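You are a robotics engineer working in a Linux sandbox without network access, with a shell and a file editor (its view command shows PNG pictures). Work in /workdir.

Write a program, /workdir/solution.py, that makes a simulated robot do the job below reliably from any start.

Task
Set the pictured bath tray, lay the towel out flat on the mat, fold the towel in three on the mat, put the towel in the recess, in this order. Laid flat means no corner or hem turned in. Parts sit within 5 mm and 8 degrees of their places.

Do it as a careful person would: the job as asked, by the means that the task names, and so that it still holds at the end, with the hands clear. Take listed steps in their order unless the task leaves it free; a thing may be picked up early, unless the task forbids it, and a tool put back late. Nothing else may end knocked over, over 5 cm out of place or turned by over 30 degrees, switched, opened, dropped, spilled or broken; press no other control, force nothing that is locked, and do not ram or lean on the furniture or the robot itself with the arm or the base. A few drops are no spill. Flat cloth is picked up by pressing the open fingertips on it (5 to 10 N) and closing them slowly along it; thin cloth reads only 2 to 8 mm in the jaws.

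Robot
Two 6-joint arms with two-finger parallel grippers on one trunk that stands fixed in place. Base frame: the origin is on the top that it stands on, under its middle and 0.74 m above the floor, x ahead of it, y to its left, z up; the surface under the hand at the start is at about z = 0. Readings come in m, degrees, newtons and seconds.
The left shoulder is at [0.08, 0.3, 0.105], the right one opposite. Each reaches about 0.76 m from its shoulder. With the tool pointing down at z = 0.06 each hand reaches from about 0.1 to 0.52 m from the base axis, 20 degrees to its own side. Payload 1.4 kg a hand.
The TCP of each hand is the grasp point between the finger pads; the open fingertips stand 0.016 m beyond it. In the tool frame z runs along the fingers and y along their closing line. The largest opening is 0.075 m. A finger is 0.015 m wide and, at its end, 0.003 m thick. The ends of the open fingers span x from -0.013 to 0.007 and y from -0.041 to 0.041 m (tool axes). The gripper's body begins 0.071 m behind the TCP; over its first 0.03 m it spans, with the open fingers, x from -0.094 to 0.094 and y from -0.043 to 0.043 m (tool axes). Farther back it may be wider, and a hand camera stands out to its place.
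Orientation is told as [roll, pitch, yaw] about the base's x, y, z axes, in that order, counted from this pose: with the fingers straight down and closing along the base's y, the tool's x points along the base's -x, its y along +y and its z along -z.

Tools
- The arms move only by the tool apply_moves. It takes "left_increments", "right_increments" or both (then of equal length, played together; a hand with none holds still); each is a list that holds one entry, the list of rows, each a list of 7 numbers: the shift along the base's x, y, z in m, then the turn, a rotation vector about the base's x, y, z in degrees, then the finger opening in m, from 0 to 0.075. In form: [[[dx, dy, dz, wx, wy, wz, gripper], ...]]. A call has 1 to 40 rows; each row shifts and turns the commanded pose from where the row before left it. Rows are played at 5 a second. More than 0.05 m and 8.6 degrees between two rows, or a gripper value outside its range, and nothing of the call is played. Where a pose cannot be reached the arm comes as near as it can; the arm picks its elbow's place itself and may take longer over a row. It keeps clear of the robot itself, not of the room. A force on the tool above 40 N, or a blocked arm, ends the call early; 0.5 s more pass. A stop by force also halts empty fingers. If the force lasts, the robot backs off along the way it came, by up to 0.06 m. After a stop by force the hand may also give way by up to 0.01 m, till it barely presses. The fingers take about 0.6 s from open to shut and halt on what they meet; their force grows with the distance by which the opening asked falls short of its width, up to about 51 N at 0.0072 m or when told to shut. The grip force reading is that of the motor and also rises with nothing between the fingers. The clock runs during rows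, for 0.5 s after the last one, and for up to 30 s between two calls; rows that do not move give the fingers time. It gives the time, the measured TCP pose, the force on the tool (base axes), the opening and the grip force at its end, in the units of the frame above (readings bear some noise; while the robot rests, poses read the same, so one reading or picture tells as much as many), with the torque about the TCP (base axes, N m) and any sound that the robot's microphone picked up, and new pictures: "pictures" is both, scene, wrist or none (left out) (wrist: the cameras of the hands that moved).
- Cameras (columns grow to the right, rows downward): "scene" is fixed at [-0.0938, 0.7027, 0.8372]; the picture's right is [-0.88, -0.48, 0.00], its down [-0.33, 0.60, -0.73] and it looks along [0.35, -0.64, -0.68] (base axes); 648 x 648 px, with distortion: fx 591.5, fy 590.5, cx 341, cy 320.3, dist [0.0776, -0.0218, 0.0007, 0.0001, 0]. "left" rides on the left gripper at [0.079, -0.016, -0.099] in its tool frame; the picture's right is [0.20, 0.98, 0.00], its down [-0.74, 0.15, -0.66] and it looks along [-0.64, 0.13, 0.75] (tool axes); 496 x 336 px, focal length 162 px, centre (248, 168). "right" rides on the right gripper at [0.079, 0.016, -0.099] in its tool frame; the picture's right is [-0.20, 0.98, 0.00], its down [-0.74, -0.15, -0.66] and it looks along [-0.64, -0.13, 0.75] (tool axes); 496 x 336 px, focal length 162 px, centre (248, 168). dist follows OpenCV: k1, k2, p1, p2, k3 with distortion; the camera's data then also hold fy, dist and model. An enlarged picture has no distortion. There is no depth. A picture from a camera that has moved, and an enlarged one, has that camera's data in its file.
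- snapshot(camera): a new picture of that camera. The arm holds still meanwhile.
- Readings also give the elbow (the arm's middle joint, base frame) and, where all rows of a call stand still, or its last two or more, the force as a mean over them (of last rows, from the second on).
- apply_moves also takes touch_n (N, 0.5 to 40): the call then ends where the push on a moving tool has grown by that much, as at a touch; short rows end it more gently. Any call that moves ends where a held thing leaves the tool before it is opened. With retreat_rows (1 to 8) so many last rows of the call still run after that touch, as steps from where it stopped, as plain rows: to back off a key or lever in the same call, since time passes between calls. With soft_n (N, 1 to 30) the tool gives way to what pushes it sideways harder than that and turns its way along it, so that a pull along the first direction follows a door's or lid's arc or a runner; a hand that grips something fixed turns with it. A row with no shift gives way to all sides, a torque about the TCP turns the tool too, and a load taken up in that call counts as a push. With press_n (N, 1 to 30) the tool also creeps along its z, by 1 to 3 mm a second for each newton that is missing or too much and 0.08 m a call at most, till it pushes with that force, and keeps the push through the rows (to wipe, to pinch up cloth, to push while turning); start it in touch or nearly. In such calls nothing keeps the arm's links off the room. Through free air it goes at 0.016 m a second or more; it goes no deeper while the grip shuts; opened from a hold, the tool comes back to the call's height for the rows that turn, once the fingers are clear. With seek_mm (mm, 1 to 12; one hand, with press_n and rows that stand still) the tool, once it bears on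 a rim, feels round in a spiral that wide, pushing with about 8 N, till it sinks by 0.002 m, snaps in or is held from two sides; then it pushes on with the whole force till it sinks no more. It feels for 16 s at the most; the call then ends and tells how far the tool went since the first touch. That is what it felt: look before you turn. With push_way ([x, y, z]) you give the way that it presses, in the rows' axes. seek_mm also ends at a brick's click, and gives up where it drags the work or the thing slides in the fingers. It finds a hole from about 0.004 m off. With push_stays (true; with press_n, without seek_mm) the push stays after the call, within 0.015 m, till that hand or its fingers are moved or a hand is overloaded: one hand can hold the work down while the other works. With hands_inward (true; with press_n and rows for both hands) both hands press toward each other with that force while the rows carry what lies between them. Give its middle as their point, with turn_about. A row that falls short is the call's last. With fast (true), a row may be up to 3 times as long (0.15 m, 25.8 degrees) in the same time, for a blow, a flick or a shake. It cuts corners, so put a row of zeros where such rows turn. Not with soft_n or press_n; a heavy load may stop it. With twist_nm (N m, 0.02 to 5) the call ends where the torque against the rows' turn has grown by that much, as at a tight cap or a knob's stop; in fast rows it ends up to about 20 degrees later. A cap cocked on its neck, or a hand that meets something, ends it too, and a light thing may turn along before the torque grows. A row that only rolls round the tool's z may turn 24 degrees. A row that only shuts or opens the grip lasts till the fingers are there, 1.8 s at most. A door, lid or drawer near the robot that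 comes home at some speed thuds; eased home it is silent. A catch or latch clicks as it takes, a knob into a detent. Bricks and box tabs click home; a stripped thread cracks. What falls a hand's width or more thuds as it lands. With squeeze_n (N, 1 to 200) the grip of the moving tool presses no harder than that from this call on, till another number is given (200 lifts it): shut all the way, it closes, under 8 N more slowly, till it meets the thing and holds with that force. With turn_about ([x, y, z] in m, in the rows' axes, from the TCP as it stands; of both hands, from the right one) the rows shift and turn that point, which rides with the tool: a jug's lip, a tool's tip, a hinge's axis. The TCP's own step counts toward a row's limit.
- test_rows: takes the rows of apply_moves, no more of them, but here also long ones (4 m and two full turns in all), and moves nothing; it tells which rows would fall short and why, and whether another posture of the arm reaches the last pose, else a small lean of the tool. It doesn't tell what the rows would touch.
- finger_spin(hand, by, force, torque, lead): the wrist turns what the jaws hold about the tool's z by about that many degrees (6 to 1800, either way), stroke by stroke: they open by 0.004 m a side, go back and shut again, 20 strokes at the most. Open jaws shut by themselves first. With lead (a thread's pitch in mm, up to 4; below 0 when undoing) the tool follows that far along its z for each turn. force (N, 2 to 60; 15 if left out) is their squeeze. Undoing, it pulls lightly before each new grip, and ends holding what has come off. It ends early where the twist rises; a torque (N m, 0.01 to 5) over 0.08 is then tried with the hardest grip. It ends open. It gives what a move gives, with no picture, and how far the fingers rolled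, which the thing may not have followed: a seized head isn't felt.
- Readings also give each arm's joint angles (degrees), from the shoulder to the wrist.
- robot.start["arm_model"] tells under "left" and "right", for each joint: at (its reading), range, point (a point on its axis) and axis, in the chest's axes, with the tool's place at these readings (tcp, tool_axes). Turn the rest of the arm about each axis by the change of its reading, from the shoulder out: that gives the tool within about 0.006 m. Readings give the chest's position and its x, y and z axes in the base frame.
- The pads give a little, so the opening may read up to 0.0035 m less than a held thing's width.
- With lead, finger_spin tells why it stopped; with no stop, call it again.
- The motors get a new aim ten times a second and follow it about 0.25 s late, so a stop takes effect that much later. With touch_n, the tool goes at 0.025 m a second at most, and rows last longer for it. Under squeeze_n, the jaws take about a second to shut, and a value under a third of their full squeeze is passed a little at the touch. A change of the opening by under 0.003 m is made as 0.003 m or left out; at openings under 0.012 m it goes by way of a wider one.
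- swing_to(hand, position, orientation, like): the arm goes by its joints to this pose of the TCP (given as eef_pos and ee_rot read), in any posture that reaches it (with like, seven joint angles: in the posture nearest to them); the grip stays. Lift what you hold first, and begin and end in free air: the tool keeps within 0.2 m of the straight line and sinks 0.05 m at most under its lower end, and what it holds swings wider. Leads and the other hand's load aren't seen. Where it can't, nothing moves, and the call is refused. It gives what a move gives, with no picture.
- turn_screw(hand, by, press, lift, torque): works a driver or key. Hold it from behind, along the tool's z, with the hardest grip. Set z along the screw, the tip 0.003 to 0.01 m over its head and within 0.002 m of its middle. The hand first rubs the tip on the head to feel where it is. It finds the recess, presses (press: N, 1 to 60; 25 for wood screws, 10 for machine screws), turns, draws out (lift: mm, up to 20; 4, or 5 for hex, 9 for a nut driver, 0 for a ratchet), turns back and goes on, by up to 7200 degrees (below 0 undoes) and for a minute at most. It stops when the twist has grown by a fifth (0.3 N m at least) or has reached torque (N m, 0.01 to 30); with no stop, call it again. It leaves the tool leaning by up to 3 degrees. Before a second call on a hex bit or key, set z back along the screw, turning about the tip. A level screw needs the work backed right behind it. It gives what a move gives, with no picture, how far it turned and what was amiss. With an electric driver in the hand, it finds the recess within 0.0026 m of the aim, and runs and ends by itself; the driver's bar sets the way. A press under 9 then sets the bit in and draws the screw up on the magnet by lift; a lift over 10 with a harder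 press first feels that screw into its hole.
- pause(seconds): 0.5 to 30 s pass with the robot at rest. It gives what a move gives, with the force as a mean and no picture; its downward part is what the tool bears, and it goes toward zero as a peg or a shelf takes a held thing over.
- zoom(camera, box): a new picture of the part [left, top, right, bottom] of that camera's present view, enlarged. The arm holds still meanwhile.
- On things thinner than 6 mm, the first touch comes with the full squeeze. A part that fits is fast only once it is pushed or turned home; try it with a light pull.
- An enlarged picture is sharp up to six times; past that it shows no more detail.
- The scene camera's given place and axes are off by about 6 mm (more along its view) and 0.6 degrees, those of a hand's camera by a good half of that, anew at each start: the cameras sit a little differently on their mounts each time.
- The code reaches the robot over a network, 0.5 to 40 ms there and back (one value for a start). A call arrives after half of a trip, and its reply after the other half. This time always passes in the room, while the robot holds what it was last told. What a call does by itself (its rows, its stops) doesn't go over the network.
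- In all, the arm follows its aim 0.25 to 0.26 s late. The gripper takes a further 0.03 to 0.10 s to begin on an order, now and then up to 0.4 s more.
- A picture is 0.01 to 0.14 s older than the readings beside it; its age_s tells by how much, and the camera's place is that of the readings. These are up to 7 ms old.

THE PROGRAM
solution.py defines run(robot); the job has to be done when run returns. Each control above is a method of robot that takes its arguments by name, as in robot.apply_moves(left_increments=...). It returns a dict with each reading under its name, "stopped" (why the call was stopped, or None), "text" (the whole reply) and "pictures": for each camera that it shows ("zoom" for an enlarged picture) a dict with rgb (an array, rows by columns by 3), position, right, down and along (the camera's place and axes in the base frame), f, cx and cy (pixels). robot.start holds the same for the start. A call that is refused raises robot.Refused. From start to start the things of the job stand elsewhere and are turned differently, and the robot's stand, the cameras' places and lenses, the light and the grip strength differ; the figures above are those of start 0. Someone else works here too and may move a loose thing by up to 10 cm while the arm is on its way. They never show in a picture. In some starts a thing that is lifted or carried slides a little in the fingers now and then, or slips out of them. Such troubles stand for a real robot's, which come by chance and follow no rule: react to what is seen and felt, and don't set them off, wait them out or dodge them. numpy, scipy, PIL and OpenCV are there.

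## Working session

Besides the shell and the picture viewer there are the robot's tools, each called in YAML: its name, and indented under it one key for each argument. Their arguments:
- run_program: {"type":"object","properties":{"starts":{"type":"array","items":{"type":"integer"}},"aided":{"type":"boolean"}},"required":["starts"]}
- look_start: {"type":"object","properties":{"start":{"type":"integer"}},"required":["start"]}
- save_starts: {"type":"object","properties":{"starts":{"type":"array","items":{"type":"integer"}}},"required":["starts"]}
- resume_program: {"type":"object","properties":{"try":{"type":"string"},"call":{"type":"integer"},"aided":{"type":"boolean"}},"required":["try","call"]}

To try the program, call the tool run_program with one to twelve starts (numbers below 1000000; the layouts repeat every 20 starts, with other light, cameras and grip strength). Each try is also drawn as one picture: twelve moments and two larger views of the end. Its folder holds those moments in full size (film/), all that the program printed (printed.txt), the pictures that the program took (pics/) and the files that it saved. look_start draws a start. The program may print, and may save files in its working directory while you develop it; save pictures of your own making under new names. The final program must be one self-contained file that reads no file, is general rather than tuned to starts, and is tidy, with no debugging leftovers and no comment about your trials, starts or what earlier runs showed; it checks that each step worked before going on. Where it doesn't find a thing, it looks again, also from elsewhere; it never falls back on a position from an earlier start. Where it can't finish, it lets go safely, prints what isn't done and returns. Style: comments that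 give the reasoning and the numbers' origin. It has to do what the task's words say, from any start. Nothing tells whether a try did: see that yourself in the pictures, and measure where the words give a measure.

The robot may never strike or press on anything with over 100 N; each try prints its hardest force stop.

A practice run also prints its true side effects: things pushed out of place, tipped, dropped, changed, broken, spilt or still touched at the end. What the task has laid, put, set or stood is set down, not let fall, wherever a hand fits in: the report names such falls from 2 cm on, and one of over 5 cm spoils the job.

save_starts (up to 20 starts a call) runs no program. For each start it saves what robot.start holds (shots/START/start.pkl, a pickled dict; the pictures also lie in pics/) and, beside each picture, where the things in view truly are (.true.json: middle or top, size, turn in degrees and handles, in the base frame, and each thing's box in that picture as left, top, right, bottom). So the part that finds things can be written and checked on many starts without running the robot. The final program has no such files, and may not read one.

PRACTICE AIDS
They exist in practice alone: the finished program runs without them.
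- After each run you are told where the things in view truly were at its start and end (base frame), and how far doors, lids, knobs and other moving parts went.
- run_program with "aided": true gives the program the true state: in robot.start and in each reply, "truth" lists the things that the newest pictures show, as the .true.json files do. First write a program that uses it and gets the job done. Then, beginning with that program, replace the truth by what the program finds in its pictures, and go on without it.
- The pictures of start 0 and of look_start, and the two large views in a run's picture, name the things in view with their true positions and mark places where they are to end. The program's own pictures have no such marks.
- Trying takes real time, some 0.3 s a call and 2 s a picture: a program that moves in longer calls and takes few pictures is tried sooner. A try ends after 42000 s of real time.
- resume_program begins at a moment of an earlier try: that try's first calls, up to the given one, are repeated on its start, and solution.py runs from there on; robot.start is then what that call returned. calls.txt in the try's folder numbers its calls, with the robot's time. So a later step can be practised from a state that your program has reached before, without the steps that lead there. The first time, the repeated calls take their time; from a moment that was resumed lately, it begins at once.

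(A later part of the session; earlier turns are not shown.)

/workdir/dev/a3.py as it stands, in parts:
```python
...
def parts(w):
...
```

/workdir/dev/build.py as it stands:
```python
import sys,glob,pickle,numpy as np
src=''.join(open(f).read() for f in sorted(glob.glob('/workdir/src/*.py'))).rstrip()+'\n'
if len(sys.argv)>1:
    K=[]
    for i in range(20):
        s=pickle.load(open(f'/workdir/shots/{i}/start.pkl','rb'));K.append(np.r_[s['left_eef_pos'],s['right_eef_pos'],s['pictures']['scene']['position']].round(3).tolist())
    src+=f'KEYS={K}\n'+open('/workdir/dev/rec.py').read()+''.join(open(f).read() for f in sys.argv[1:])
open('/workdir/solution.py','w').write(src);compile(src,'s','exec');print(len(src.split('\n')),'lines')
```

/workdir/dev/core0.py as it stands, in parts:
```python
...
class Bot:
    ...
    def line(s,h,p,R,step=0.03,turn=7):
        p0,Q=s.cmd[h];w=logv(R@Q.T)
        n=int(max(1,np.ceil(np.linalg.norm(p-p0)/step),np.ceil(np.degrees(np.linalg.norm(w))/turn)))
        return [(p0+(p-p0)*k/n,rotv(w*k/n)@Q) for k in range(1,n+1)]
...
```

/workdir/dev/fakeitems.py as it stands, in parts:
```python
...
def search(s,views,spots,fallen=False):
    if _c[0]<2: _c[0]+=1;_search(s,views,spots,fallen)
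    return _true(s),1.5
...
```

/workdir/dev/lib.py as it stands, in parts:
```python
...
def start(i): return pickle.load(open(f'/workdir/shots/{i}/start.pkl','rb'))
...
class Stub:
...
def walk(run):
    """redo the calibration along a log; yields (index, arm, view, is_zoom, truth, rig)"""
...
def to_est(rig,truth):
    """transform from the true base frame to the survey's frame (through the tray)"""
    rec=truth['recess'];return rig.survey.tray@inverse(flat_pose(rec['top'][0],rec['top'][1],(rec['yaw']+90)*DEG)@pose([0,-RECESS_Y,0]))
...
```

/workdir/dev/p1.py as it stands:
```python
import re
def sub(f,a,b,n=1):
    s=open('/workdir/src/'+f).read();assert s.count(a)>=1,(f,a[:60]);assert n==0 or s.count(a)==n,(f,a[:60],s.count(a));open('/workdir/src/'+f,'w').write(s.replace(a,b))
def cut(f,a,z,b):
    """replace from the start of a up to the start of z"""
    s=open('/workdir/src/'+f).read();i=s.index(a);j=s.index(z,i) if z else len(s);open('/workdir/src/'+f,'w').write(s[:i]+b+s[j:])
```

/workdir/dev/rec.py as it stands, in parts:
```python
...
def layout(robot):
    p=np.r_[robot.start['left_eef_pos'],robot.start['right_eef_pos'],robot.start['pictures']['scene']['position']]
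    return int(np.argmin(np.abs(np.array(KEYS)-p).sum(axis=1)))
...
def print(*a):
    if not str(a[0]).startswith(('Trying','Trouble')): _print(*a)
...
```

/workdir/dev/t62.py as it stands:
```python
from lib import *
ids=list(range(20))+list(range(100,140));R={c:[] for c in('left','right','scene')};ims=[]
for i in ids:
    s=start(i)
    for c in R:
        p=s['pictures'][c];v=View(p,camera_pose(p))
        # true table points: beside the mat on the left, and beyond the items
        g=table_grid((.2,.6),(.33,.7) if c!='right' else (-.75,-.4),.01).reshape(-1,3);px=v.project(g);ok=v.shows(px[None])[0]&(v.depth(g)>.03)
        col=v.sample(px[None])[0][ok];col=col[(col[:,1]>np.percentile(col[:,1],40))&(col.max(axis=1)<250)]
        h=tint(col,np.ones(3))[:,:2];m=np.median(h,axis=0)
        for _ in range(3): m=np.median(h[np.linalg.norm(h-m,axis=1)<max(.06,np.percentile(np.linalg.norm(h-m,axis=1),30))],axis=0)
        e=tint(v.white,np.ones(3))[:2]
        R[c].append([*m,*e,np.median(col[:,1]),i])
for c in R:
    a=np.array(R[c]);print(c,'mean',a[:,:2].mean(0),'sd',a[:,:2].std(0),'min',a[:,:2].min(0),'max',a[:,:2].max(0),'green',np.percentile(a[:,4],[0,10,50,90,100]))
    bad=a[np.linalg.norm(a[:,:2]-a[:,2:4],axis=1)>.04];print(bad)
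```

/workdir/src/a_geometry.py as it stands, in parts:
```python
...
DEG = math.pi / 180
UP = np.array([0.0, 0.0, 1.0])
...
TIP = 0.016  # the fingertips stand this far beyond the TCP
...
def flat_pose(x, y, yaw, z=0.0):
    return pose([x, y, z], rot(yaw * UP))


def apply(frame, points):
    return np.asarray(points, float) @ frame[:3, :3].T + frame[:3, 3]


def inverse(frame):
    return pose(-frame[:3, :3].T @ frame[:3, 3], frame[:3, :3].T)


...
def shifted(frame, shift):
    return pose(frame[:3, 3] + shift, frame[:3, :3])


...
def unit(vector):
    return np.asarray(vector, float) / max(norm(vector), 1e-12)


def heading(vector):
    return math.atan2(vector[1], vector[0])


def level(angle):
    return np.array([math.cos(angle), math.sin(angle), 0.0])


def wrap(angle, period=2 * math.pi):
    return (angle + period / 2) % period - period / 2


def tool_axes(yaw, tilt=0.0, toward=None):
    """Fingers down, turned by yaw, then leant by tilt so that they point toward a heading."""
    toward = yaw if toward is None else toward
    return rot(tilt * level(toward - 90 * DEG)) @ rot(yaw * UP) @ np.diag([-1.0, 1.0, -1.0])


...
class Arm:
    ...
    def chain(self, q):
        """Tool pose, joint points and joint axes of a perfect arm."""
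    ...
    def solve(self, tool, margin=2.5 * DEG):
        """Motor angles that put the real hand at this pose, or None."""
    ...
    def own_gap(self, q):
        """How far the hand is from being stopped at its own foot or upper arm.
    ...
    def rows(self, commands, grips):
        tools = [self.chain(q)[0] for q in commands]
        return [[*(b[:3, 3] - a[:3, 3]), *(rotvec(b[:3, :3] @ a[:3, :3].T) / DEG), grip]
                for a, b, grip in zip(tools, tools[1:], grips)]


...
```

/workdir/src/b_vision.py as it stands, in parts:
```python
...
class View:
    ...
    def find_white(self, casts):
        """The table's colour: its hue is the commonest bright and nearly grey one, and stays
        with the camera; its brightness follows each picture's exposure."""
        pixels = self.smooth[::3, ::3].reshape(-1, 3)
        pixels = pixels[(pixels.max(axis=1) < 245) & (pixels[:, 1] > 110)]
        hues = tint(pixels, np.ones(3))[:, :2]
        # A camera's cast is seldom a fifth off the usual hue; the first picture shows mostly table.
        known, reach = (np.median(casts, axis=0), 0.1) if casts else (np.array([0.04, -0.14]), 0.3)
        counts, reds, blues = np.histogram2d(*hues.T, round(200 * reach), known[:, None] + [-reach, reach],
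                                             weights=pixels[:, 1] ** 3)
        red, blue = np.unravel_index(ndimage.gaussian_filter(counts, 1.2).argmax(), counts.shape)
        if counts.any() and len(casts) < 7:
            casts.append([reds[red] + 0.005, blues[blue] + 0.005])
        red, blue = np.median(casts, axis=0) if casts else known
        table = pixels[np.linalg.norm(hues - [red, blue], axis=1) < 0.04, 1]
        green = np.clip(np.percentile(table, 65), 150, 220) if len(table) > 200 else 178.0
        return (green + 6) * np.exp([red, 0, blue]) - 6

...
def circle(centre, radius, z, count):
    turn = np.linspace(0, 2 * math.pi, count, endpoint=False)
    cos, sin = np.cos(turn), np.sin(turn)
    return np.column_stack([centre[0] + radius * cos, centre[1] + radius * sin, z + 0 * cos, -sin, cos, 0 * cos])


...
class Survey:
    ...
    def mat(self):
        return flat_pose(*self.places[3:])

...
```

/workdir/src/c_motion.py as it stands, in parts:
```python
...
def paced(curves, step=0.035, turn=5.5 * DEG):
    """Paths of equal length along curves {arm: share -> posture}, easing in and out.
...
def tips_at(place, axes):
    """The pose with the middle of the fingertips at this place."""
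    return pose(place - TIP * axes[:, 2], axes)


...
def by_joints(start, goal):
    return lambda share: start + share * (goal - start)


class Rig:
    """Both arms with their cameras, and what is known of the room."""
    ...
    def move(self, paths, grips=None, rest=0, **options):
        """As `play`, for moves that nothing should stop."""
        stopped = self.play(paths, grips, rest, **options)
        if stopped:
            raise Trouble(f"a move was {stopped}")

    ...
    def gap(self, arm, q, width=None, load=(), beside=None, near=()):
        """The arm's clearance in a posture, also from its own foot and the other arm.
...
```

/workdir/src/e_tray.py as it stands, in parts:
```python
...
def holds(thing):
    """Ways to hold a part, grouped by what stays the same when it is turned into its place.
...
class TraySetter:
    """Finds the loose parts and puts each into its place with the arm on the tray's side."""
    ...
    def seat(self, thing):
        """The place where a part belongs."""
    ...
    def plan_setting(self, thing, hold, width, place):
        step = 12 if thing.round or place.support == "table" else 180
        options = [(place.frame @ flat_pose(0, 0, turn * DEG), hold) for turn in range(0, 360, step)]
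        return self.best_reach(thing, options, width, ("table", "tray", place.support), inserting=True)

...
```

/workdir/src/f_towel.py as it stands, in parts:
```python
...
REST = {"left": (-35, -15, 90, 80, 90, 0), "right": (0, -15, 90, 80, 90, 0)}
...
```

View /workdir/v/s.png

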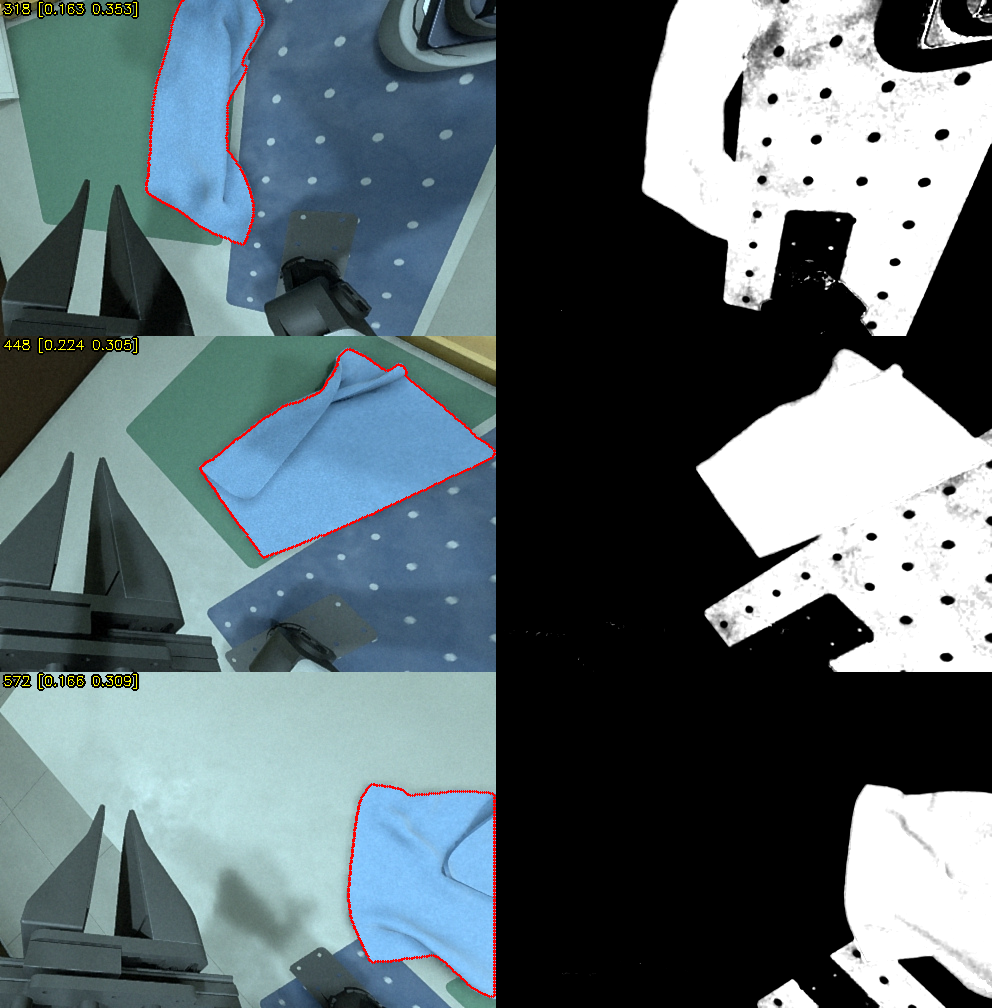

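```bash
cd /workdir/dev; cat > ed1.py <<'E'
from p1 import *
cut('b_vision.py','''        # A camera's cast is seldom''','''        red, blue = np.unravel''','''        # Strong casts are warm or cool; a green one is more likely the mat. The first picture shows mostly table.
        known, reach = (np.median(casts, axis=0), 0.1) if casts else (np.array([0.04, -0.14]), 0.3)
        likely = 0.08 + np.exp(-((hues - known) @ [0.55, 0.85] / 0.1) ** 2)
        counts, reds, blues = np.histogram2d(*hues.T, round(200 * reach), known[:, None] + [-reach, reach],
                                             weights=likely * pixels[:, 1] ** 3)
''')
E
python3 ed1.py; python3 t62.py; cat > t63.py <<'E'
from lib import *
run=sys.argv[1];K=int(sys.argv[2])
for k,arm,v,z,truth,rig in walk(run):
    if k>=K:break
s=TraySetter(rig);E=to_est(rig,truth);print(rig.survey.places,rig.right.error[:10]/DEG)
for n in ('mouthwash','lotion','bath oil','tub','lid'):
    th=s.parts[n];th.frame=s.seat(th).frame;s.placed.append(n);rig.room.things[n]=th
rig.left.q=np.radians(REST['left'])
th=s.parts['dish'];p=s.seat(th);arm=rig.right;print(p.frame[:3,3])
for (tilt,width,sg),g in sorted(holds(th).items()):
    out=[]
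    for turn in (0,180):
        tool=p.frame@flat_pose(0,0,turn*DEG)@g[0];q=arm.solve(tool,4*DEG)
        if q is None: continue
        load=[apply(inverse(g[0]),th.skin)]
        qh=arm.solve(shifted(tool,.035*UP));qq=arm.solve(shifted(tool,.06*UP))
        out.append(f'{turn}: q{(q/DEG).round()} own {arm.own_gap(q):.3f} gap {rig.gap(arm,q,min(width+.009,.075),load,near=("table","tray","dish")):.3f} hi {qh is not None and round(arm.own_gap(qh),3)} {qq is not None and round(arm.own_gap(qq),3)}')
    if out: print(tilt,round(width,3),sg,*out,bool(s.plan_setting(th,g[0],width,p)))
E
python3 t63.py 013_start13 266
```

```text
left mean [ 0.047 -0.147] sd [0.041 0.035] min [-0.17  -0.217] max [ 0.14  -0.014] green [134.251 160.105 185.816 224.25  233.123]
[]
right mean [ 0.046 -0.157] sd [0.032 0.033] min [-0.027 -0.217] max [ 0.138 -0.084] green [116.53  132.374 157.178 177.732 188.761]
[]
scene mean [ 0.033 -0.138] sd [0.04  0.034] min [-0.144 -0.207] max [ 0.085 -0.056] green [137.076 162.636 189.494 212.751 243.318]
[]
[ 0.302 -0.233 -0.011  0.31   0.087 -0.01 ] [-1.3   -0.808  1.399  0.166 -2.177  2.025  0.081 -0.092  0.415  0.008]
[ 0.166 -0.304  0.017]
-56 0.004 -1.0 0: q[156.   0. 166.  66. 113. -17.] own -0.063 gap -0.063 hi -0.069 False False
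-56 0.05 0.0 0: q[ 59.  21. 137.  73. 118. -22.] own -0.007 gap -0.023 hi -0.001 False 180: q[-58.  22. 136.  73.  67.  17.] own -0.007 gap -0.007 hi 0.001 False False
-49 0.004 -1.0 0: q[152. -15. 166.  74. 113. -22.] own -0.071 gap -0.071 hi False False 180: q[ -7.  28. 118.  82.  98.  -7.] own 0.007 gap -0.017 hi False False False
-49 0.004 1.0 180: q[  7.  28. 118.  82.  87.   2.] own 0.015 gap -0.018 hi False False False
-49 0.05 0.0 0: q[ 57.  13. 139.  71. 117. -26.] own -0.006 gap -0.009 hi 0.005 False 180: q[-57.  14. 138.  72.  68.  21.] own -0.005 gap -0.005 hi 0.006 False False
-42 0.004 -1.0 0: q[146. -31. 166.  81. 115. -30.] own -0.076 gap -0.076 hi False False 180: q[ -8.  21. 121.  79.  98.  -8.] own 0.007 gap -0.014 hi False False False
-42 0.004 1.0 0: q[-139.  -30.  165.   79.   67.   31.] own -0.071 gap -0.071 hi False False 180: q[  8.  21. 121.  79.  87.   3.] own 0.016 gap -0.014 hi False False False
-42 0.05 0.0 0: q[ 55.   5. 141.  70. 115. -31.] own -0.003 gap -0.003 hi 0.01 False 180: q[-55.   6. 140.  70.  70.  25.] own -0.003 gap -0.003 hi 0.013 False False
-35 0.004 -1.0 180: q[ -8.  14. 125.  76.  97.  -9.] own -0.000 gap -0.014 hi -0.002 False False
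-35 0.004 1.0 0: q[-127.  -44.  163.   84.   66.   45.] own -0.068 gap -0.068 hi False False 180: q[  8.  14. 125.  76.  88.   4.] own 0.011 gap -0.014 hi 0.009 False False
-35 0.05 0.0 0: q[ 52.  -3. 143.  69. 113. -36.] own 0.000 gap 0.000 hi 0.008 False 180: q[-52.  -2. 142.  69.  72.  30.] own 0.001 gap 0.001 hi 0.011 False False
-28 0.004 -1.0 180: q[ -9.   7. 128.  73.  96. -10.] own -0.010 gap -0.014 hi -0.003 False False
-28 0.004 1.0 180: q[  8.   7. 128.  73.  88.   5.] own 0.003 gap -0.014 hi 0.009 False False
-28 0.05 0.0 0: q[ 48. -11. 144.  69. 110. -41.] own -0.001 gap -0.001 hi 0.006 0.019 180: q[-48. -10. 143.  69.  74.  36.] own 0.001 gap 0.001 hi 0.009 0.022 False
-21 0.004 -1.0 0: q[  80.  -65.  158.   83.  112. -104.] own -0.067 gap -0.067 hi False False 180: q[-10.  -1. 132.  70.  96. -12.] own -0.018 gap -0.018 hi -0.004 -0.005 False
-21 0.004 1.0 0: q[-80. -62. 158.  81.  72.  98.] own -0.064 gap -0.064 hi False False 180: q[  9.  -1. 132.  70.  89.   6.] own -0.003 gap -0.012 hi 0.009 0.008 False
-21 0.05 0.0 0: q[ 43. -19. 145.  68. 107. -48.] own -0.005 gap -0.005 hi 0.004 0.019 180: q[-44. -18. 144.  68.  78.  42.] own -0.003 gap -0.003 hi 0.006 0.021 False
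-14 0.004 -1.0 180: q[-11.  -9. 135.  67.  95. -13.] own -0.025 gap -0.025 hi -0.013 -0.006 False
-14 0.004 1.0 180: q[ 10.  -9. 135.  67.  90.   7.] own -0.008 gap -0.010 hi 0.002 0.008 False
-14 0.05 0.0 0: q[ 37. -26. 146.  68. 103. -55.] own -0.008 gap -0.008 hi 0.003 0.019 180: q[-38. -25. 146.  68.  81.  49.] own -0.006 gap -0.006 hi 0.005 0.02 False
-7 0.004 -1.0 180: q[-12. -16. 138.  65.  94. -14.] own -0.028 gap -0.028 hi -0.02 -0.003 False
-7 0.004 1.0 180: q[ 11. -16. 138.  65.  91.   8.] own -0.010 gap -0.010 hi -0.004 0.01 False
-7 0.05 0.0 0: q[ 30. -31. 147.  68.  98. -63.] own -0.008 gap -0.008 hi 0.003 0.019 180: q[-31. -30. 146.  68.  86.  56.] own -0.008 gap -0.008 hi 0.004 0.02 False
0 0.004 -1.0 180: q[-13. -24. 141.  62.  92. -16.] own -0.033 gap -0.033 hi -0.026 -0.01 False
0 0.004 1.0 180: q[ 12. -24. 142.  62.  92.   9.] own -0.019 gap -0.019 hi -0.007 0.004 False
0 0.05 0.0 0: q[ 21. -35. 147.  68.  92. -71.] own -0.009 gap -0.009 hi 0.003 0.019 180: q[-23. -34. 146.  68.  92.  64.] own -0.009 gap -0.009 hi 0.003 0.019 False
7 0.004 -1.0 180: q[-15. -31. 144.  60.  90. -18.] own -0.046 gap -0.046 hi -0.03 -0.017 False
7 0.004 1.0 180: q[ 14. -32. 145.  61.  93.  11.] own -0.029 gap -0.029 hi -0.01 -0.0 False
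7 0.05 0.0 0: q[ 12. -37. 147.  70.  85. -81.] own -0.008 gap -0.008 hi 0.003 0.02 180: q[-14. -37. 146.  69.  99.  73.] own -0.009 gap -0.009 hi 0.003 0.019 False
14 0.004 -1.0 180: q[-18. -39. 147.  59.  88. -20.] own -0.058 gap -0.058 hi -0.032 -0.022 False
14 0.004 1.0 180: q[ 16. -40. 147.  59.  96.  13.] own -0.036 gap -0.036 hi -0.013 -0.003 False
14 0.05 0.0 0: q[  1. -38. 146.  72.  78. -91.] own -0.008 gap -0.008 hi 0.004 0.02 180: q[ -4. -38. 146.  71. 106.  84.] own -0.008 gap -0.008 hi 0.003 0.019 False
21 0.004 -1.0 180: q[-22. -48. 150.  59.  84. -24.] own -0.066 gap -0.066 hi -0.038 -0.027 False
21 0.004 1.0 180: q[ 20. -49. 150.  59.  99.  16.] own -0.041 gap -0.041 hi -0.023 -0.005 False
21 0.05 0.0 0: q[ -11.  -35.  145.   74.   72. -105.] own -0.008 gap -0.008 hi 0.005 False 180: q[  9. -36. 146.  73. 113.  97.] own -0.008 gap -0.008 hi 0.004 False False
28 0.004 -1.0 180: q[-29. -57. 153.  60.  79. -29.] own -0.064 gap -0.064 hi -0.048 -0.028 False
28 0.004 1.0 180: q[ 26. -59. 153.  60. 103.  21.] own -0.040 gap -0.040 hi -0.03 -0.013 False
28 0.05 0.0 180: q[ 20. -32. 145.  77. 118. 110.] own -0.007 gap -0.007 hi 0.005 False False
35 0.004 -1.0 180: q[-40. -65. 155.  62.  70. -37.] own -0.063 gap -0.063 hi -0.054 -0.037 False
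35 0.004 1.0 180: q[ 36. -68. 156.  62. 111.  28.] own -0.036 gap -0.036 hi -0.034 -0.022 False
42 0.004 -1.0 180: q[-59. -69. 157.  68.  57. -54.] own -0.060 gap -0.060 hi -0.054 -0.045 False
42 0.004 1.0 180: q[ 55. -73. 157.  68. 125.  44.] own -0.034 gap -0.034 hi -0.034 -0.028 False
49 0.004 -1.0 180: q[-86. -63. 158.  81.  44. -87.] own -0.064 gap -0.064 hi False False False
49 0.004 1.0 180: q[ 87. -66. 158.  83. 141.  82.] own -0.043 gap -0.043 hi False False False
```

```bash
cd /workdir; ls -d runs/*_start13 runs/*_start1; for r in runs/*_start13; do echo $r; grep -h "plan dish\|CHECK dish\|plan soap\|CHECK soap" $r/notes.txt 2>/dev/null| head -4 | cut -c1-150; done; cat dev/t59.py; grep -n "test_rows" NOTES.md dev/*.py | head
```

```text
runs/008_start1
runs/009_start1
runs/010_start1
runs/011_start1
runs/012_start1
runs/013_start13
runs/013_start13
[267 301s] pick plan dish 0.1 tilt 21 0.075 table
[290 326s] CHECK dish 0 True 2.09 [ 0.3 -1.5  0.8] err(-0,-1,1) tilt 1/0 yaw -0 [0.307, -0.451, 0.009]
[290 326s] pick plan dish 0.0 tilt 1 0.075 table
[315 351s] CHECK dish 0 True 2.16 [ 0.2 -1.2  0.6] err(0,-1,1) tilt 1/0 yaw -1 [0.304, -0.458, 0.009]
from lib import *
import re
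for s in sys.argv[2:]:
    log,_=load(f'{sys.argv[1]}_start{s}');N=[re.match(r'\[(\d+) \d+s\] (.*)',l) for l in open(f'../runs/{sys.argv[1]}_start{s}/notes.txt')];N=[(int(m[1]),m[2]) for m in N if m]
    for i,(k,x) in enumerate(N):
        if x.startswith(('TROUBLE','FAILED')) and ('guard' in x or 'on the way' in x or 'stopped' in x):
            n,kw,r,_=log[k];prev=[y.split()[0] for _,y in N[max(0,i-3):i]]
            t=re.findall(r'[^.\n]*short by [\d.]+ m[^\n]*?(?:\. |\n|$)',r.get('text',''))
            j=lambda a:' '.join('%.0f'%v for i,v in enumerate(r[a+'_joint angles']) if i!=2)
            print(s,k,x[8:32],prev[-2:],[a[0]+str(len(v[0])) for a,v in kw.items() if 'incr' in a],'P'*('press_n' in kw),*[f"{a[0]}{(np.array(r[a+'_eef_pos'])*1000).round().astype(int)} q {j(a)}" for a in('left','right')] if 'left_eef_pos' in r else '')
            if t: print('      ',re.sub(r'\s+',' ',t[0])[:200])
dev/e6.py:17:        try: r=robot.test_rows(**{a.name+'_increments':rows(a,q,30) for a,q in goals.items()})
```

```bash
cd /workdir; cat dev/e6.py; python3 dev/t59.py 2>/dev/null; cd dev; python3 t59.py 013 8 9 10 11 12 13 14 15 16 17 18 19 | cut -c1-260; ls ../runs | grep -v start | head; ls ../runs | sed 's/_start.*//' | uniq -c | tr '\n' ' '
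```

```text
def run(robot):
    lay=layout(robot);rig=Rig(robot);L,R=rig.arms;rng=np.random.default_rng(lay);out=[]
    rig.move(paced({a:by_joints(a.q,a.q-np.radians([0,25,0,0,0,0])) for a in rig.arms}))
    rig.move(paced({a:by_joints(a.q,np.radians([0,0,90,70,90,0])) for a in rig.arms}),rest=2)
    def rows(a,q,n): return [np.array(a.rows([a.q+s*(q-a.q) for s in np.linspace(0,1,n+1)],[a.width*.99]*n)).tolist()]
    def axes(): return tool_axes(rng.uniform(-math.pi,math.pi),rng.uniform(-45,45)*DEG*rng.uniform(0,1))
    t=time.time()
    while len(out)<700 and time.time()-t<420:
        if len(out)%2==0:
            a=rig.arms[rng.integers(2)];q=a.solve(tips_at(a.foot*[1,1,0]+rng.uniform(.08,.26)*level(rng.uniform(-100,100)*DEG)+rng.uniform(0,.12)*UP,axes()))
            if q is None: continue
            goals={a:q}
        else:
            c=np.array([rng.uniform(.2,.45),rng.uniform(-.2,.15),rng.choice([.005,.005,.08,.2])]);d=rng.uniform(.03,.13)*level(rng.uniform(0,180)*DEG)
            goals={L:L.solve(tips_at(c+d,axes())),R:R.solve(tips_at(c-d,axes()))}
            if any(q is None for q in goals.values()): continue
        try: r=robot.test_rows(**{a.name+'_increments':rows(a,q,30) for a,q in goals.items()})
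        except robot.Refused as e: r={'text':'REFUSED '+str(e)}
        out.append(({a.name:(a.q,q) for a,q in goals.items()},{k:v for k,v in r.items() if k!='pictures'}))
    pickle.dump((out,{a.name:a.q for a in rig.arms}),open('tr.pkl','wb'));print(len(out))
8 532 a move was cut short by  ['pressed', 'shut'] ['l17', 'r17']  l[461 168 323] q 13 24 33 86 88 47 r[409 -12 298] q 38 36 18 87 86 -2
       right hand out of reach, approached as far as the arm can: row 13 (row 13: joint 4 at its end (1 is at the shoulder); short by 0.02 m and 5.0 degrees) 
9 317 a move was cut short by  ['span', 'PEEK'] ['l19', 'r19']  l[210 285  56] q 5 -13 132 63 89 -2 r[193  98  50] q 66 37 72 67 88 49
       left hand out of reach, approached as far as the arm can: row 17 (row 17: the arm would meet the robot's body; short by 0.008 m and 1.0 degrees) 
9 404 a move was cut short by  ['down', 'released'] ['l5', 'r5']  l[407 288  54] q -6 20 98 63 88 78 r[402  56  46] q 49 61 31 81 88 -38
       right hand out of reach, approached as far as the arm can: row 1 (row 1: joint 4 at its end (1 is at the shoulder); short by 0.023 m and 2.0 degrees) 
9 538 a move was cut short by  ['down', 'released'] ['l5', 'r5']  l[380 298  80] q -7 12 102 66 90 77 r[364  78  51] q 53 59 32 82 88 -33
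       right hand out of reach, approached as far as the arm can: row 2 (row 2: joint 4 at its end (1 is at the shoulder); short by 0.023 m and 1.0 degrees) 
9 571 a pose on the way is out ['down', 'released'] ['l5', 'r5'] P l[201 299  21] q 2 8 128 65 91 -2 r[192  72  30] q 64 28 92 54 87 64
9 649 a move was cut short by  ['down', 'released'] ['l5', 'r5']  l[371 303 130] q -7 13 89 77 90 55 r[368  71 125] q 53 50 32 83 88 -36
       right hand out of reach, approached as far as the arm can: row 4 (row 4: joint 4 at its end (1 is at the shoulder); short by 0.011 m and 1.0 degrees) 
10 381 a pose on the way is out ['span', 'PEEK'] [] 
10 394 a move was cut short by  ['TOWEL', 'pinch'] ['l40']  l[151 161 449] q 35 -42 77 80 84 106 r[ 297 -300  250] q 0 -15 89 80 90 0
       left hand out of reach, approached as far as the arm can: row 5 (row 5: the arm can't take that pose from this posture; short by 0.028 m and 4.0 degrees) 
11 610 a move was cut short by  ['pressed', 'shut'] ['l14', 'r14']  l[410 208 308] q 22 8 58 86 92 -74 r[390 -23 293] q 34 30 30 88 84 37
       right hand out of reach, approached as far as the arm can: row 11 (row 11: joint 4 at its end (1 is at the shoulder); short by 0.029 m and 5.0 degrees) 
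11 701 a pose on the way is out ['pressed', 'shut'] ['l5'] P l[397 194  19] q 8 16 113 48 83 112 r[ 292 -300  244] q 0 -16 90 80 90 -0
12 273 a move was cut short by  ['pressed', 'shut'] ['l17', 'r17']  l[425 176 353] q 15 15 38 84 89 26 r[435 -72 344] q 37 30 20 87 95 -44
       right hand out of reach, approached as far as the arm can: row 16 (row 16: joint 4 at its end (1 is at the shoulder); short by 0.01 m and 2.0 degrees) 
12 465 a pose on the way is out ['pressed', 'shut'] ['l5', 'r5'] P l[230 175  17] q 19 -19 148 46 82 112 r[226 -64  20] q 60 16 111 53 92 -30
14 235 a move was stopped in ro ['pinch', 'pressed'] ['l5'] P l[378 395  22] q -21 22 102 53 90 35 r[ 292 -300  244] q 0 -15 90 80 90 -0
14 403 a move was stopped in ro ['pinch', 'pressed'] ['r5'] P l[250 435 250] q -37 -14 88 82 88 -2 r[ 486 -146   30] q 26 43 68 66 91 -73
14 448 a move was stopped in ro ['span', 'PEEK'] ['l4', 'r4']  l[205 200  24] q 30 -9 136 52 90 17 r[199 -65  48] q 55 8 113 56 90 33
14 563  move was cut short by t ['down', 'released'] ['l19']  l[148 148 550] q 74 -26 47 83 119 112 r[ 293 -302  246] q 0 -16 90 80 91 0
       left hand out of reach, approached as far as the arm can: row 8 (row 8: joint 4, 6 at its end (1 is at the shoulder); short by 0.021 m and 2.0 degrees) 
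15 290 a move was cut short by  ['pressed', 'shut'] ['l20', 'r20']  l[301 249 200] q 15 -4 90 83 90 -21 r[478  64 209] q 40 49 21 69 89 9
       right hand out of reach, approached as far as the arm can: row 9 (row 9: the arm can't take that pose from this posture; short by 0.009 m and 1.0 degrees) 
15 310 a move was cut short by  ['pressed', 'shut'] ['l18', 'r18']  l[292 282 171] q -2 -3 96 84 90 38 r[427 115 176] q 48 54 16 73 91 18
       right hand out of reach, approached as far as the arm can: row 6 (row 6: the arm can't take that pose from this posture; short by 0.011 m and 1.0 degrees) 
15 368 a move was cut short by  ['pressed', 'shut'] ['l17', 'r17']  l[374 273 263] q 2 5 68 84 89 16 r[457  51 269] q 36 44 17 77 86 52
       right hand out of reach, approached as far as the arm can: row 11 (row 11: the arm can't take that pose from this posture; short by 0.02 m and 4.0 degrees) 
15 400 a pose on the way is out ['down', 'released'] ['l5', 'r5'] P l[200 308  27] q -1 11 126 68 92 -0 r[195  62  29] q 63 27 94 54 87 61
15 578 a pose on the way is out ['down', 'released'] ['l5', 'r5'] P l[213 295  26] q 4 15 122 69 90 -11 r[191  75  28] q 63 29 92 56 86 73
16 693 a move was cut short by  ['pressed', 'shut'] ['l14', 'r14']  l[336 129 147] q 28 18 78 80 88 19 r[307 -86 131] q 34 19 81 81 88 47
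       right hand out of reach, approached as far as the arm can: row 4 (row 4: joint 4 at its end (1 is at the shoulder); short by 0.004 m and 1.0 degrees) 
16 711 a move was stopped in ro ['pair', 'pinch'] ['r3']  l[242 176  28] q 30 0 127 51 88 16 r[209 -46  51] q 51 13 107 62 88 62
16 764 a move was stopped in ro ['pressed', 'shut'] ['l4', 'r4']  l[374 220  49] q 13 21 96 61 88 2 r[325   1  51] q 43 39 70 74 89 55
17 153 a move was stopped in ro ['last', 'gripped'] ['r4']  l[249 433 242] q -34 -15 91 80 91 0 r[ 227 -420   71] q -31 -15 129 57 86 -41
17 536 a pose on the way is out ['span', 'PEEK'] [] 
19 297 a pose on the way is out ['pair', 'pinch'] ['l4', 'r4']  l[508 215  47] q 8 52 47 79 94 47 r[482  22  51] q 38 64 24 76 96 20
19 324 a move was cut short by  ['span', 'PEEK'] ['l19', 'r19']  l[487 234 300] q 6 26 34 82 88 24 r[494  37 324] q 38 48 3 70 90 -6
       right hand out of reach, approached as far as the arm can: row 1 (row 1: joint 3 at its end (1 is at the shoulder); short by 0.017 m and 2.0 degrees) 
19 332  move was stopped in row ['PEEK', 'TROUBLE'] ['r16']  l[487 237 120] q 7 42 48 82 92 19 r[ 532 -217  310] q 10 44 1 88 91 0
      1 002       1 003       4 004       2 005       1 006       4 007      12 008       6 009       3 010      12 011      12 012      12 013 
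```

```bash
cd /workdir; find runs -name tr.pkl; grep -l "tr.pkl" dev/*.py; python3 - <<'E'
import pickle,glob,re,collections
f=sorted(glob.glob('/workdir/runs/*/tr.pkl'))[0];out,q=pickle.load(open(f,'rb'));print(len(out));
for g,r in out[:60:2]:
    if 'short' in r['text']: print(r['text'][:420]);print({k:v for k,v in r.items() if k!='text'});break
E
```

```text
runs/010_start2/tr.pkl
runs/010_start0/tr.pkl
runs/010_start1/tr.pkl
dev/e6.py
dev/sc.py
700
left hand would fall short: row 27, 28, 29, 30 (row 27: the arm would meet the robot's body; short by 0.005 m and 2.0 degrees; no clear posture reaches the last pose from here)
{'stopped': None, 'left hand would fall short': "row 27, 28, 29, 30 (row 27: the arm would meet the robot's body; short by 0.005 m and 2.0 degrees; no clear posture reaches the last pose from here)"}
```

```bash
cd /workdir; cat > dev/e9.py <<'E'
def run(robot):
    lay=layout(robot);rig=Rig(robot);L,R=rig.arms;rng=np.random.default_rng(lay);out=[]
    rig.move(paced({a:by_joints(a.q,a.q-np.radians([0,25,0,0,0,0])) for a in rig.arms}))
    rig.move(paced({a:by_joints(a.q,np.radians([0,0,90,70,90,0])) for a in rig.arms}),rest=2)
    t=time.time()
    while len(out)<500 and time.time()-t<300:
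        a=rig.arms[len(out)%2];b=rng.uniform(-75,75)*DEG;z=rng.choice([rng.uniform(0,.04),rng.uniform(0,.15)])
        ax=tool_axes(b+rng.uniform(-115,115)*DEG,rng.uniform(-45,30)*DEG*rng.uniform(0,1)**.5);w=float(rng.choice([.003,.034,.06,.074]))
        qs=[a.solve(tips_at(a.foot*[1,1,0]+r*level(b)+z*UP,ax),0) for r in np.arange(.26,.05,-.001)]
        if qs[0] is None: continue
        g=[a.own_gap(q) if q is not None else -1 for q in qs[::4]];k=4*next((i for i,x in enumerate(g) if x<0),len(g)-1)
        qs=qs[max(0,k-30):k+45:3];qs=list(itertools.takewhile(lambda q:q is not None,qs))
        if len(qs)<14: continue
        path=[a.q+s*(qs[0]-a.q) for s in np.linspace(0,1,13)]+qs[1:]
        try: r=robot.test_rows(**{a.name+'_increments':[np.array(a.rows(path,[w]*(len(path)-1))).tolist()]})
        except robot.Refused as e: r={'text':'REFUSED '+str(e)}
        out.append((a.name,w,path,r['text']))
    pickle.dump(out,open('tr.pkl','wb'));print(len(out))
E
python3 dev/build.py dev/e9.py
```

```text
2817 lines
```

run_program:
  starts: [13,0]
  aided: true

```text
start 13: the program ran to its end; ended at 45 s after 330 calls; force stops 0; side effects: none; picture: runs/016_start13/film.png
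truly, at the start (base frame, m): bath oil bottle middle [0.151, -0.457, 0.044], turned -1.0 degrees; lotion bottle middle [0.215, -0.405, 0.044], turned -113.0 degrees; mouthwash bottle middle [0.476, -0.475, 0.044], turned 136.0 degrees; cotton bud tub middle [0.368, -0.55, 0.038], turned -122.0 degrees; tub lid middle [0.334, -0.425, 0.009], turned -38.0 degrees; soap dish middle [0.237, -0.511, 0.009], turned -62.0 degrees; soap bar middle [0.046, -0.482, 0.011], turned 42.0 degrees; towel middle [0.402, 0.356, 0.022], its own corners [[0.504, 0.371, 0.003], [0.442, 0.258, 0.003], [0.282, 0.285, 0.003], [0.452, 0.429, 0.009]], 26% lying open; mat top [0.31, 0.085, 0.0], turned -90.0 degrees; recess top [0.305, -0.186, 0.006], turned -90.0 degrees; shampoo miniature middle [0.289, -0.614, 0.039], turned -44.0 degrees; comb carton middle [0.234, -0.66, 0.009], turned -84.0 degrees; soap carton middle [0.17, -0.684, 0.01], turned -87.0 degrees; toothbrush carton middle [0.352, -0.702, 0.01], turned -75.0 degrees; face wipes pack middle [0.18, -0.8, 0.009], turned -90.0 degrees; face wipes pack middle [0.435, -0.632, 0.009], turned 0.0 degrees
truly, at the end (base frame, m): lotion bottle middle [0.215, -0.405, 0.044], turned -113.0 degrees; mouthwash bottle middle [0.476, -0.475, 0.044], turned 136.0 degrees; cotton bud tub middle [0.368, -0.55, 0.038], turned -122.0 degrees; tub lid middle [0.334, -0.425, 0.009], turned -38.0 degrees; soap dish middle [0.237, -0.511, 0.009], turned -62.0 degrees; soap bar middle [0.046, -0.482, 0.011], turned 42.0 degrees; towel middle [0.402, 0.356, 0.022], its own corners [[0.504, 0.371, 0.003], [0.442, 0.258, 0.003], [0.282, 0.285, 0.003], [0.452, 0.429, 0.009]], 26% lying open; mat top [0.31, 0.085, 0.0], turned -90.0 degrees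; recess top [0.305, -0.186, 0.006], turned -90.0 degrees; bath tray middle [0.305, -0.235, 0.012], turned -90.0 degrees; bath tray leaflet middle [0.585, -0.2, 0.133], turned -90.0 degrees; face wipes pack middle [0.435, -0.632, 0.009], turned 0.0 degrees; light switch rocker middle [0.685, 0.2, 0.403], turned to 7.0 degrees (shut -7.0, open 7.0); comb carton middle [0.234, -0.66, 0.009], turned -84.0 degrees; toothbrush carton middle [0.352, -0.702, 0.01], turned -75.0 degrees
truly, parts that move: light switch rocker turns from -7 (shut) to 7 (open) degrees: 7 at the start, 7 to 7 on the way, 7 at the end
328

start 0: the program ran to its end; ended at 39 s after 374 calls; force stops 0; side effects: none; picture: runs/016_start0/film.png
truly, at the start (base frame, m): bath oil bottle middle [0.486, -0.422, 0.044], turned 71.0 degrees; lotion bottle middle [0.479, -0.539, 0.044], turned 110.0 degrees; mouthwash bottle middle [0.41, -0.431, 0.044], turned 14.0 degrees; cotton bud tub middle [0.387, -0.51, 0.038], turned 107.0 degrees; tub lid middle [0.23, -0.553, 0.009], turned -86.0 degrees; soap dish middle [0.301, -0.441, 0.009], turned -3.0 degrees; soap bar middle [0.212, -0.411, 0.011], turned -128.0 degrees; towel middle [0.372, 0.429, 0.024], its own corners [[0.447, 0.475, 0.004], [0.431, 0.344, 0.003], [0.263, 0.344, 0.003], [0.409, 0.511, 0.007]], 26% lying open; mat top [0.36, 0.085, 0.0], turned -90.0 degrees; recess top [0.355, -0.186, 0.006], turned -90.0 degrees; shampoo miniature middle [0.339, -0.614, 0.039], turned -44.0 degrees; soap carton middle [0.22, -0.684, 0.01], turned -87.0 degrees; comb carton middle [0.284, -0.66, 0.009], turned -84.0 degrees; face wipes pack middle [0.23, -0.8, 0.009], turned -90.0 degrees; toothbrush carton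 middle [0.402, -0.702, 0.01], turned -75.0 degrees; toothbrush carton middle [0.358, -0.785, 0.01], turned -80.0 degrees
truly, at the end (base frame, m): bath oil bottle middle [0.486, -0.422, 0.044], turned 71.0 degrees; lotion bottle middle [0.479, -0.539, 0.044], turned 110.0 degrees; mouthwash bottle middle [0.41, -0.431, 0.044], turned 14.0 degrees; cotton bud tub middle [0.387, -0.51, 0.038], turned 107.0 degrees; tub lid middle [0.23, -0.553, 0.009], turned -86.0 degrees; soap dish middle [0.301, -0.441, 0.009], turned -3.0 degrees; soap bar middle [0.212, -0.411, 0.011], turned -128.0 degrees; towel middle [0.372, 0.429, 0.024], its own corners [[0.447, 0.475, 0.004], [0.431, 0.344, 0.003], [0.263, 0.344, 0.003], [0.409, 0.511, 0.007]], 26% lying open; mat top [0.36, 0.085, 0.0], turned -90.0 degrees; recess top [0.355, -0.186, 0.006], turned -90.0 degrees; bath tray middle [0.355, -0.235, 0.012], turned -90.0 degrees; bath tray leaflet middle [0.635, -0.2, 0.133], turned -90.0 degrees; shampoo miniature middle [0.339, -0.614, 0.039], turned -44.0 degrees; face wipes pack middle [0.485, -0.632, 0.009], turned 0.0 degrees; comb carton middle [0.284, -0.66, 0.009], turned -84.0 degrees; toothbrush carton middle [0.402, -0.702, 0.01], turned -75.0 degrees
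372
```

```bash
cd /workdir/dev; cat > t64.py <<'E'
from lib import *
import re,collections
D=[];why=collections.Counter()
for s in (13,0):
    st=Stub();st.start=start(s);rig=Rig(st)
    for n,w,path,t in pickle.load(open(f'../runs/016_start{s}/tr.pkl','rb')):
        a=getattr(rig,n);m=re.search(r'\(row (\d+): ([^;]*); short by ([\d.]+) m',t)
        why[m[2] if m else t[:30]]+=1
        if 'REFUSED' in t: continue
        if m and ('meet' not in m[2] or int(m[1])<=12): continue
        k=int(m[1]) if m else len(path)-1
        tool=a.chain(path[k])[0];D.append((a,w,path[k],float(m[3]) if m else None,m[2] if m else '',path))
print(why)
if __name__=='__main__':
  for w in (.003,.034,.06,.074):
    g=np.array([[a.own_gap(q)+sh] for a,ww,q,sh,_,_ in D if ww==w and sh is not None])[:,0];f=[a.own_gap(q) for a,ww,q,sh,_,_ in D if ww==w and sh is None]
    print(w,len(g),np.percentile(g,[0,5,25,50,75,95,100])*1000,'free',len(f),np.percentile(f,[0,50])*1000 if f else '')
  print(collections.Counter(round(d[3],3) for d in D if d[3]))
E
python3 t64.py
```

```text
Counter({"the arm would meet the robot's body": 654, 'every row is in reach': 46})
0.003 165 [-31.196 -17.882  -8.669   0.336   8.175  17.344  21.125] free 12 [-39.075 -25.976]
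0.034 156 [-28.173 -16.822  -8.263   2.534  11.76   17.48   20.857] free 15 [-37.701 -15.042]
0.06 169 [-27.963 -18.301 -11.466   1.342   9.906  18.058  23.066] free 14 [-39.375 -24.489]
0.074 162 [-27.247 -18.684 -12.438  -2.393   5.191  14.826  17.779] free 5 [-27.548 -18.183]
Counter({0.003: 474, 0.004: 115, 0.005: 45, 0.006: 18})
```

```bash
cd /workdir/dev; cat > t65.py <<'E'
from t64 import *
from scipy.optimize import least_squares
# boundary poses: go back along the last step by the shortfall
B=[];F=[]
for a,w,q,sh,_,path in D:
    k=[i for i,p in enumerate(path) if p is q][0];T=a.chain(q)[0].copy();T[:3,3]-=a.foot*[1,1,0]
    if a.name=='left': pass
    if sh is None: F.append((T,a,q));continue
    way=unit((a.chain(path[k])[0]-a.chain(path[k-1])[0])[:3,3]);T[:3,3]-=way*sh;B.append((T,a,q,w))
pickle.dump(([(T,a.name,q,w,a.chain(q)[1]-a.foot*[1,1,0]) for T,a,q,w in B],[(T,a.name,q) for T,a,q in F]),open('guard.pkl','wb'))
import matplotlib;matplotlib.use('Agg')
E
python3 t65.py 2>&1 | tail -1; cat > t66.py <<'E'
from lib import *
B,F=pickle.load(open('guard.pkl','rb'))
T=np.array([b[0] for b in B]);Q=np.array([b[2] for b in B])/DEG;tips=T[:,:3,3]+TIP*T[:,:3,2]
r=np.hypot(*tips[:,:2].T);bear=np.arctan2(tips[:,1],tips[:,0]);yaw=np.array([wrap(heading(t[:3,1])-90*DEG-b) for t,b in zip(T,bear)])/DEG
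out=np.array([t[:3,2]@level(b) for t,b in zip(T,bear)])
im=np.full((800,1500,3),255,np.uint8)
for k,(x,lo,hi) in enumerate(((tips[:,2],0,.15),(yaw,-120,120),(bear/DEG,-80,80),(np.arcsin(out)/DEG,-45,45),(Q[:,2],110,175),(Q[:,1],-70,40))):
    ox,oy=k%3*500,k//3*400
    for xx,rr,o in zip(x,r,out):
        c=int(np.clip(128+o*250,0,255));cv2.circle(im,(int(ox+10+480*(xx-lo)/(hi-lo)),int(oy+390-(rr-.06)*2400)),2,(255-c,60,c),-1)
    for rr in (.08,.1,.12,.14,.16,.18,.2): y=int(oy+390-(rr-.06)*2400);cv2.line(im,(ox,y),(ox+495,y),(200,200,200));cv2.putText(im,str(rr),(ox,y),0,.35,0)
cv2.imwrite('../v/s.png',im)
E
python3 t66.py
```

```text
ModuleNotFoundError: No module named 'matplotlib'
```

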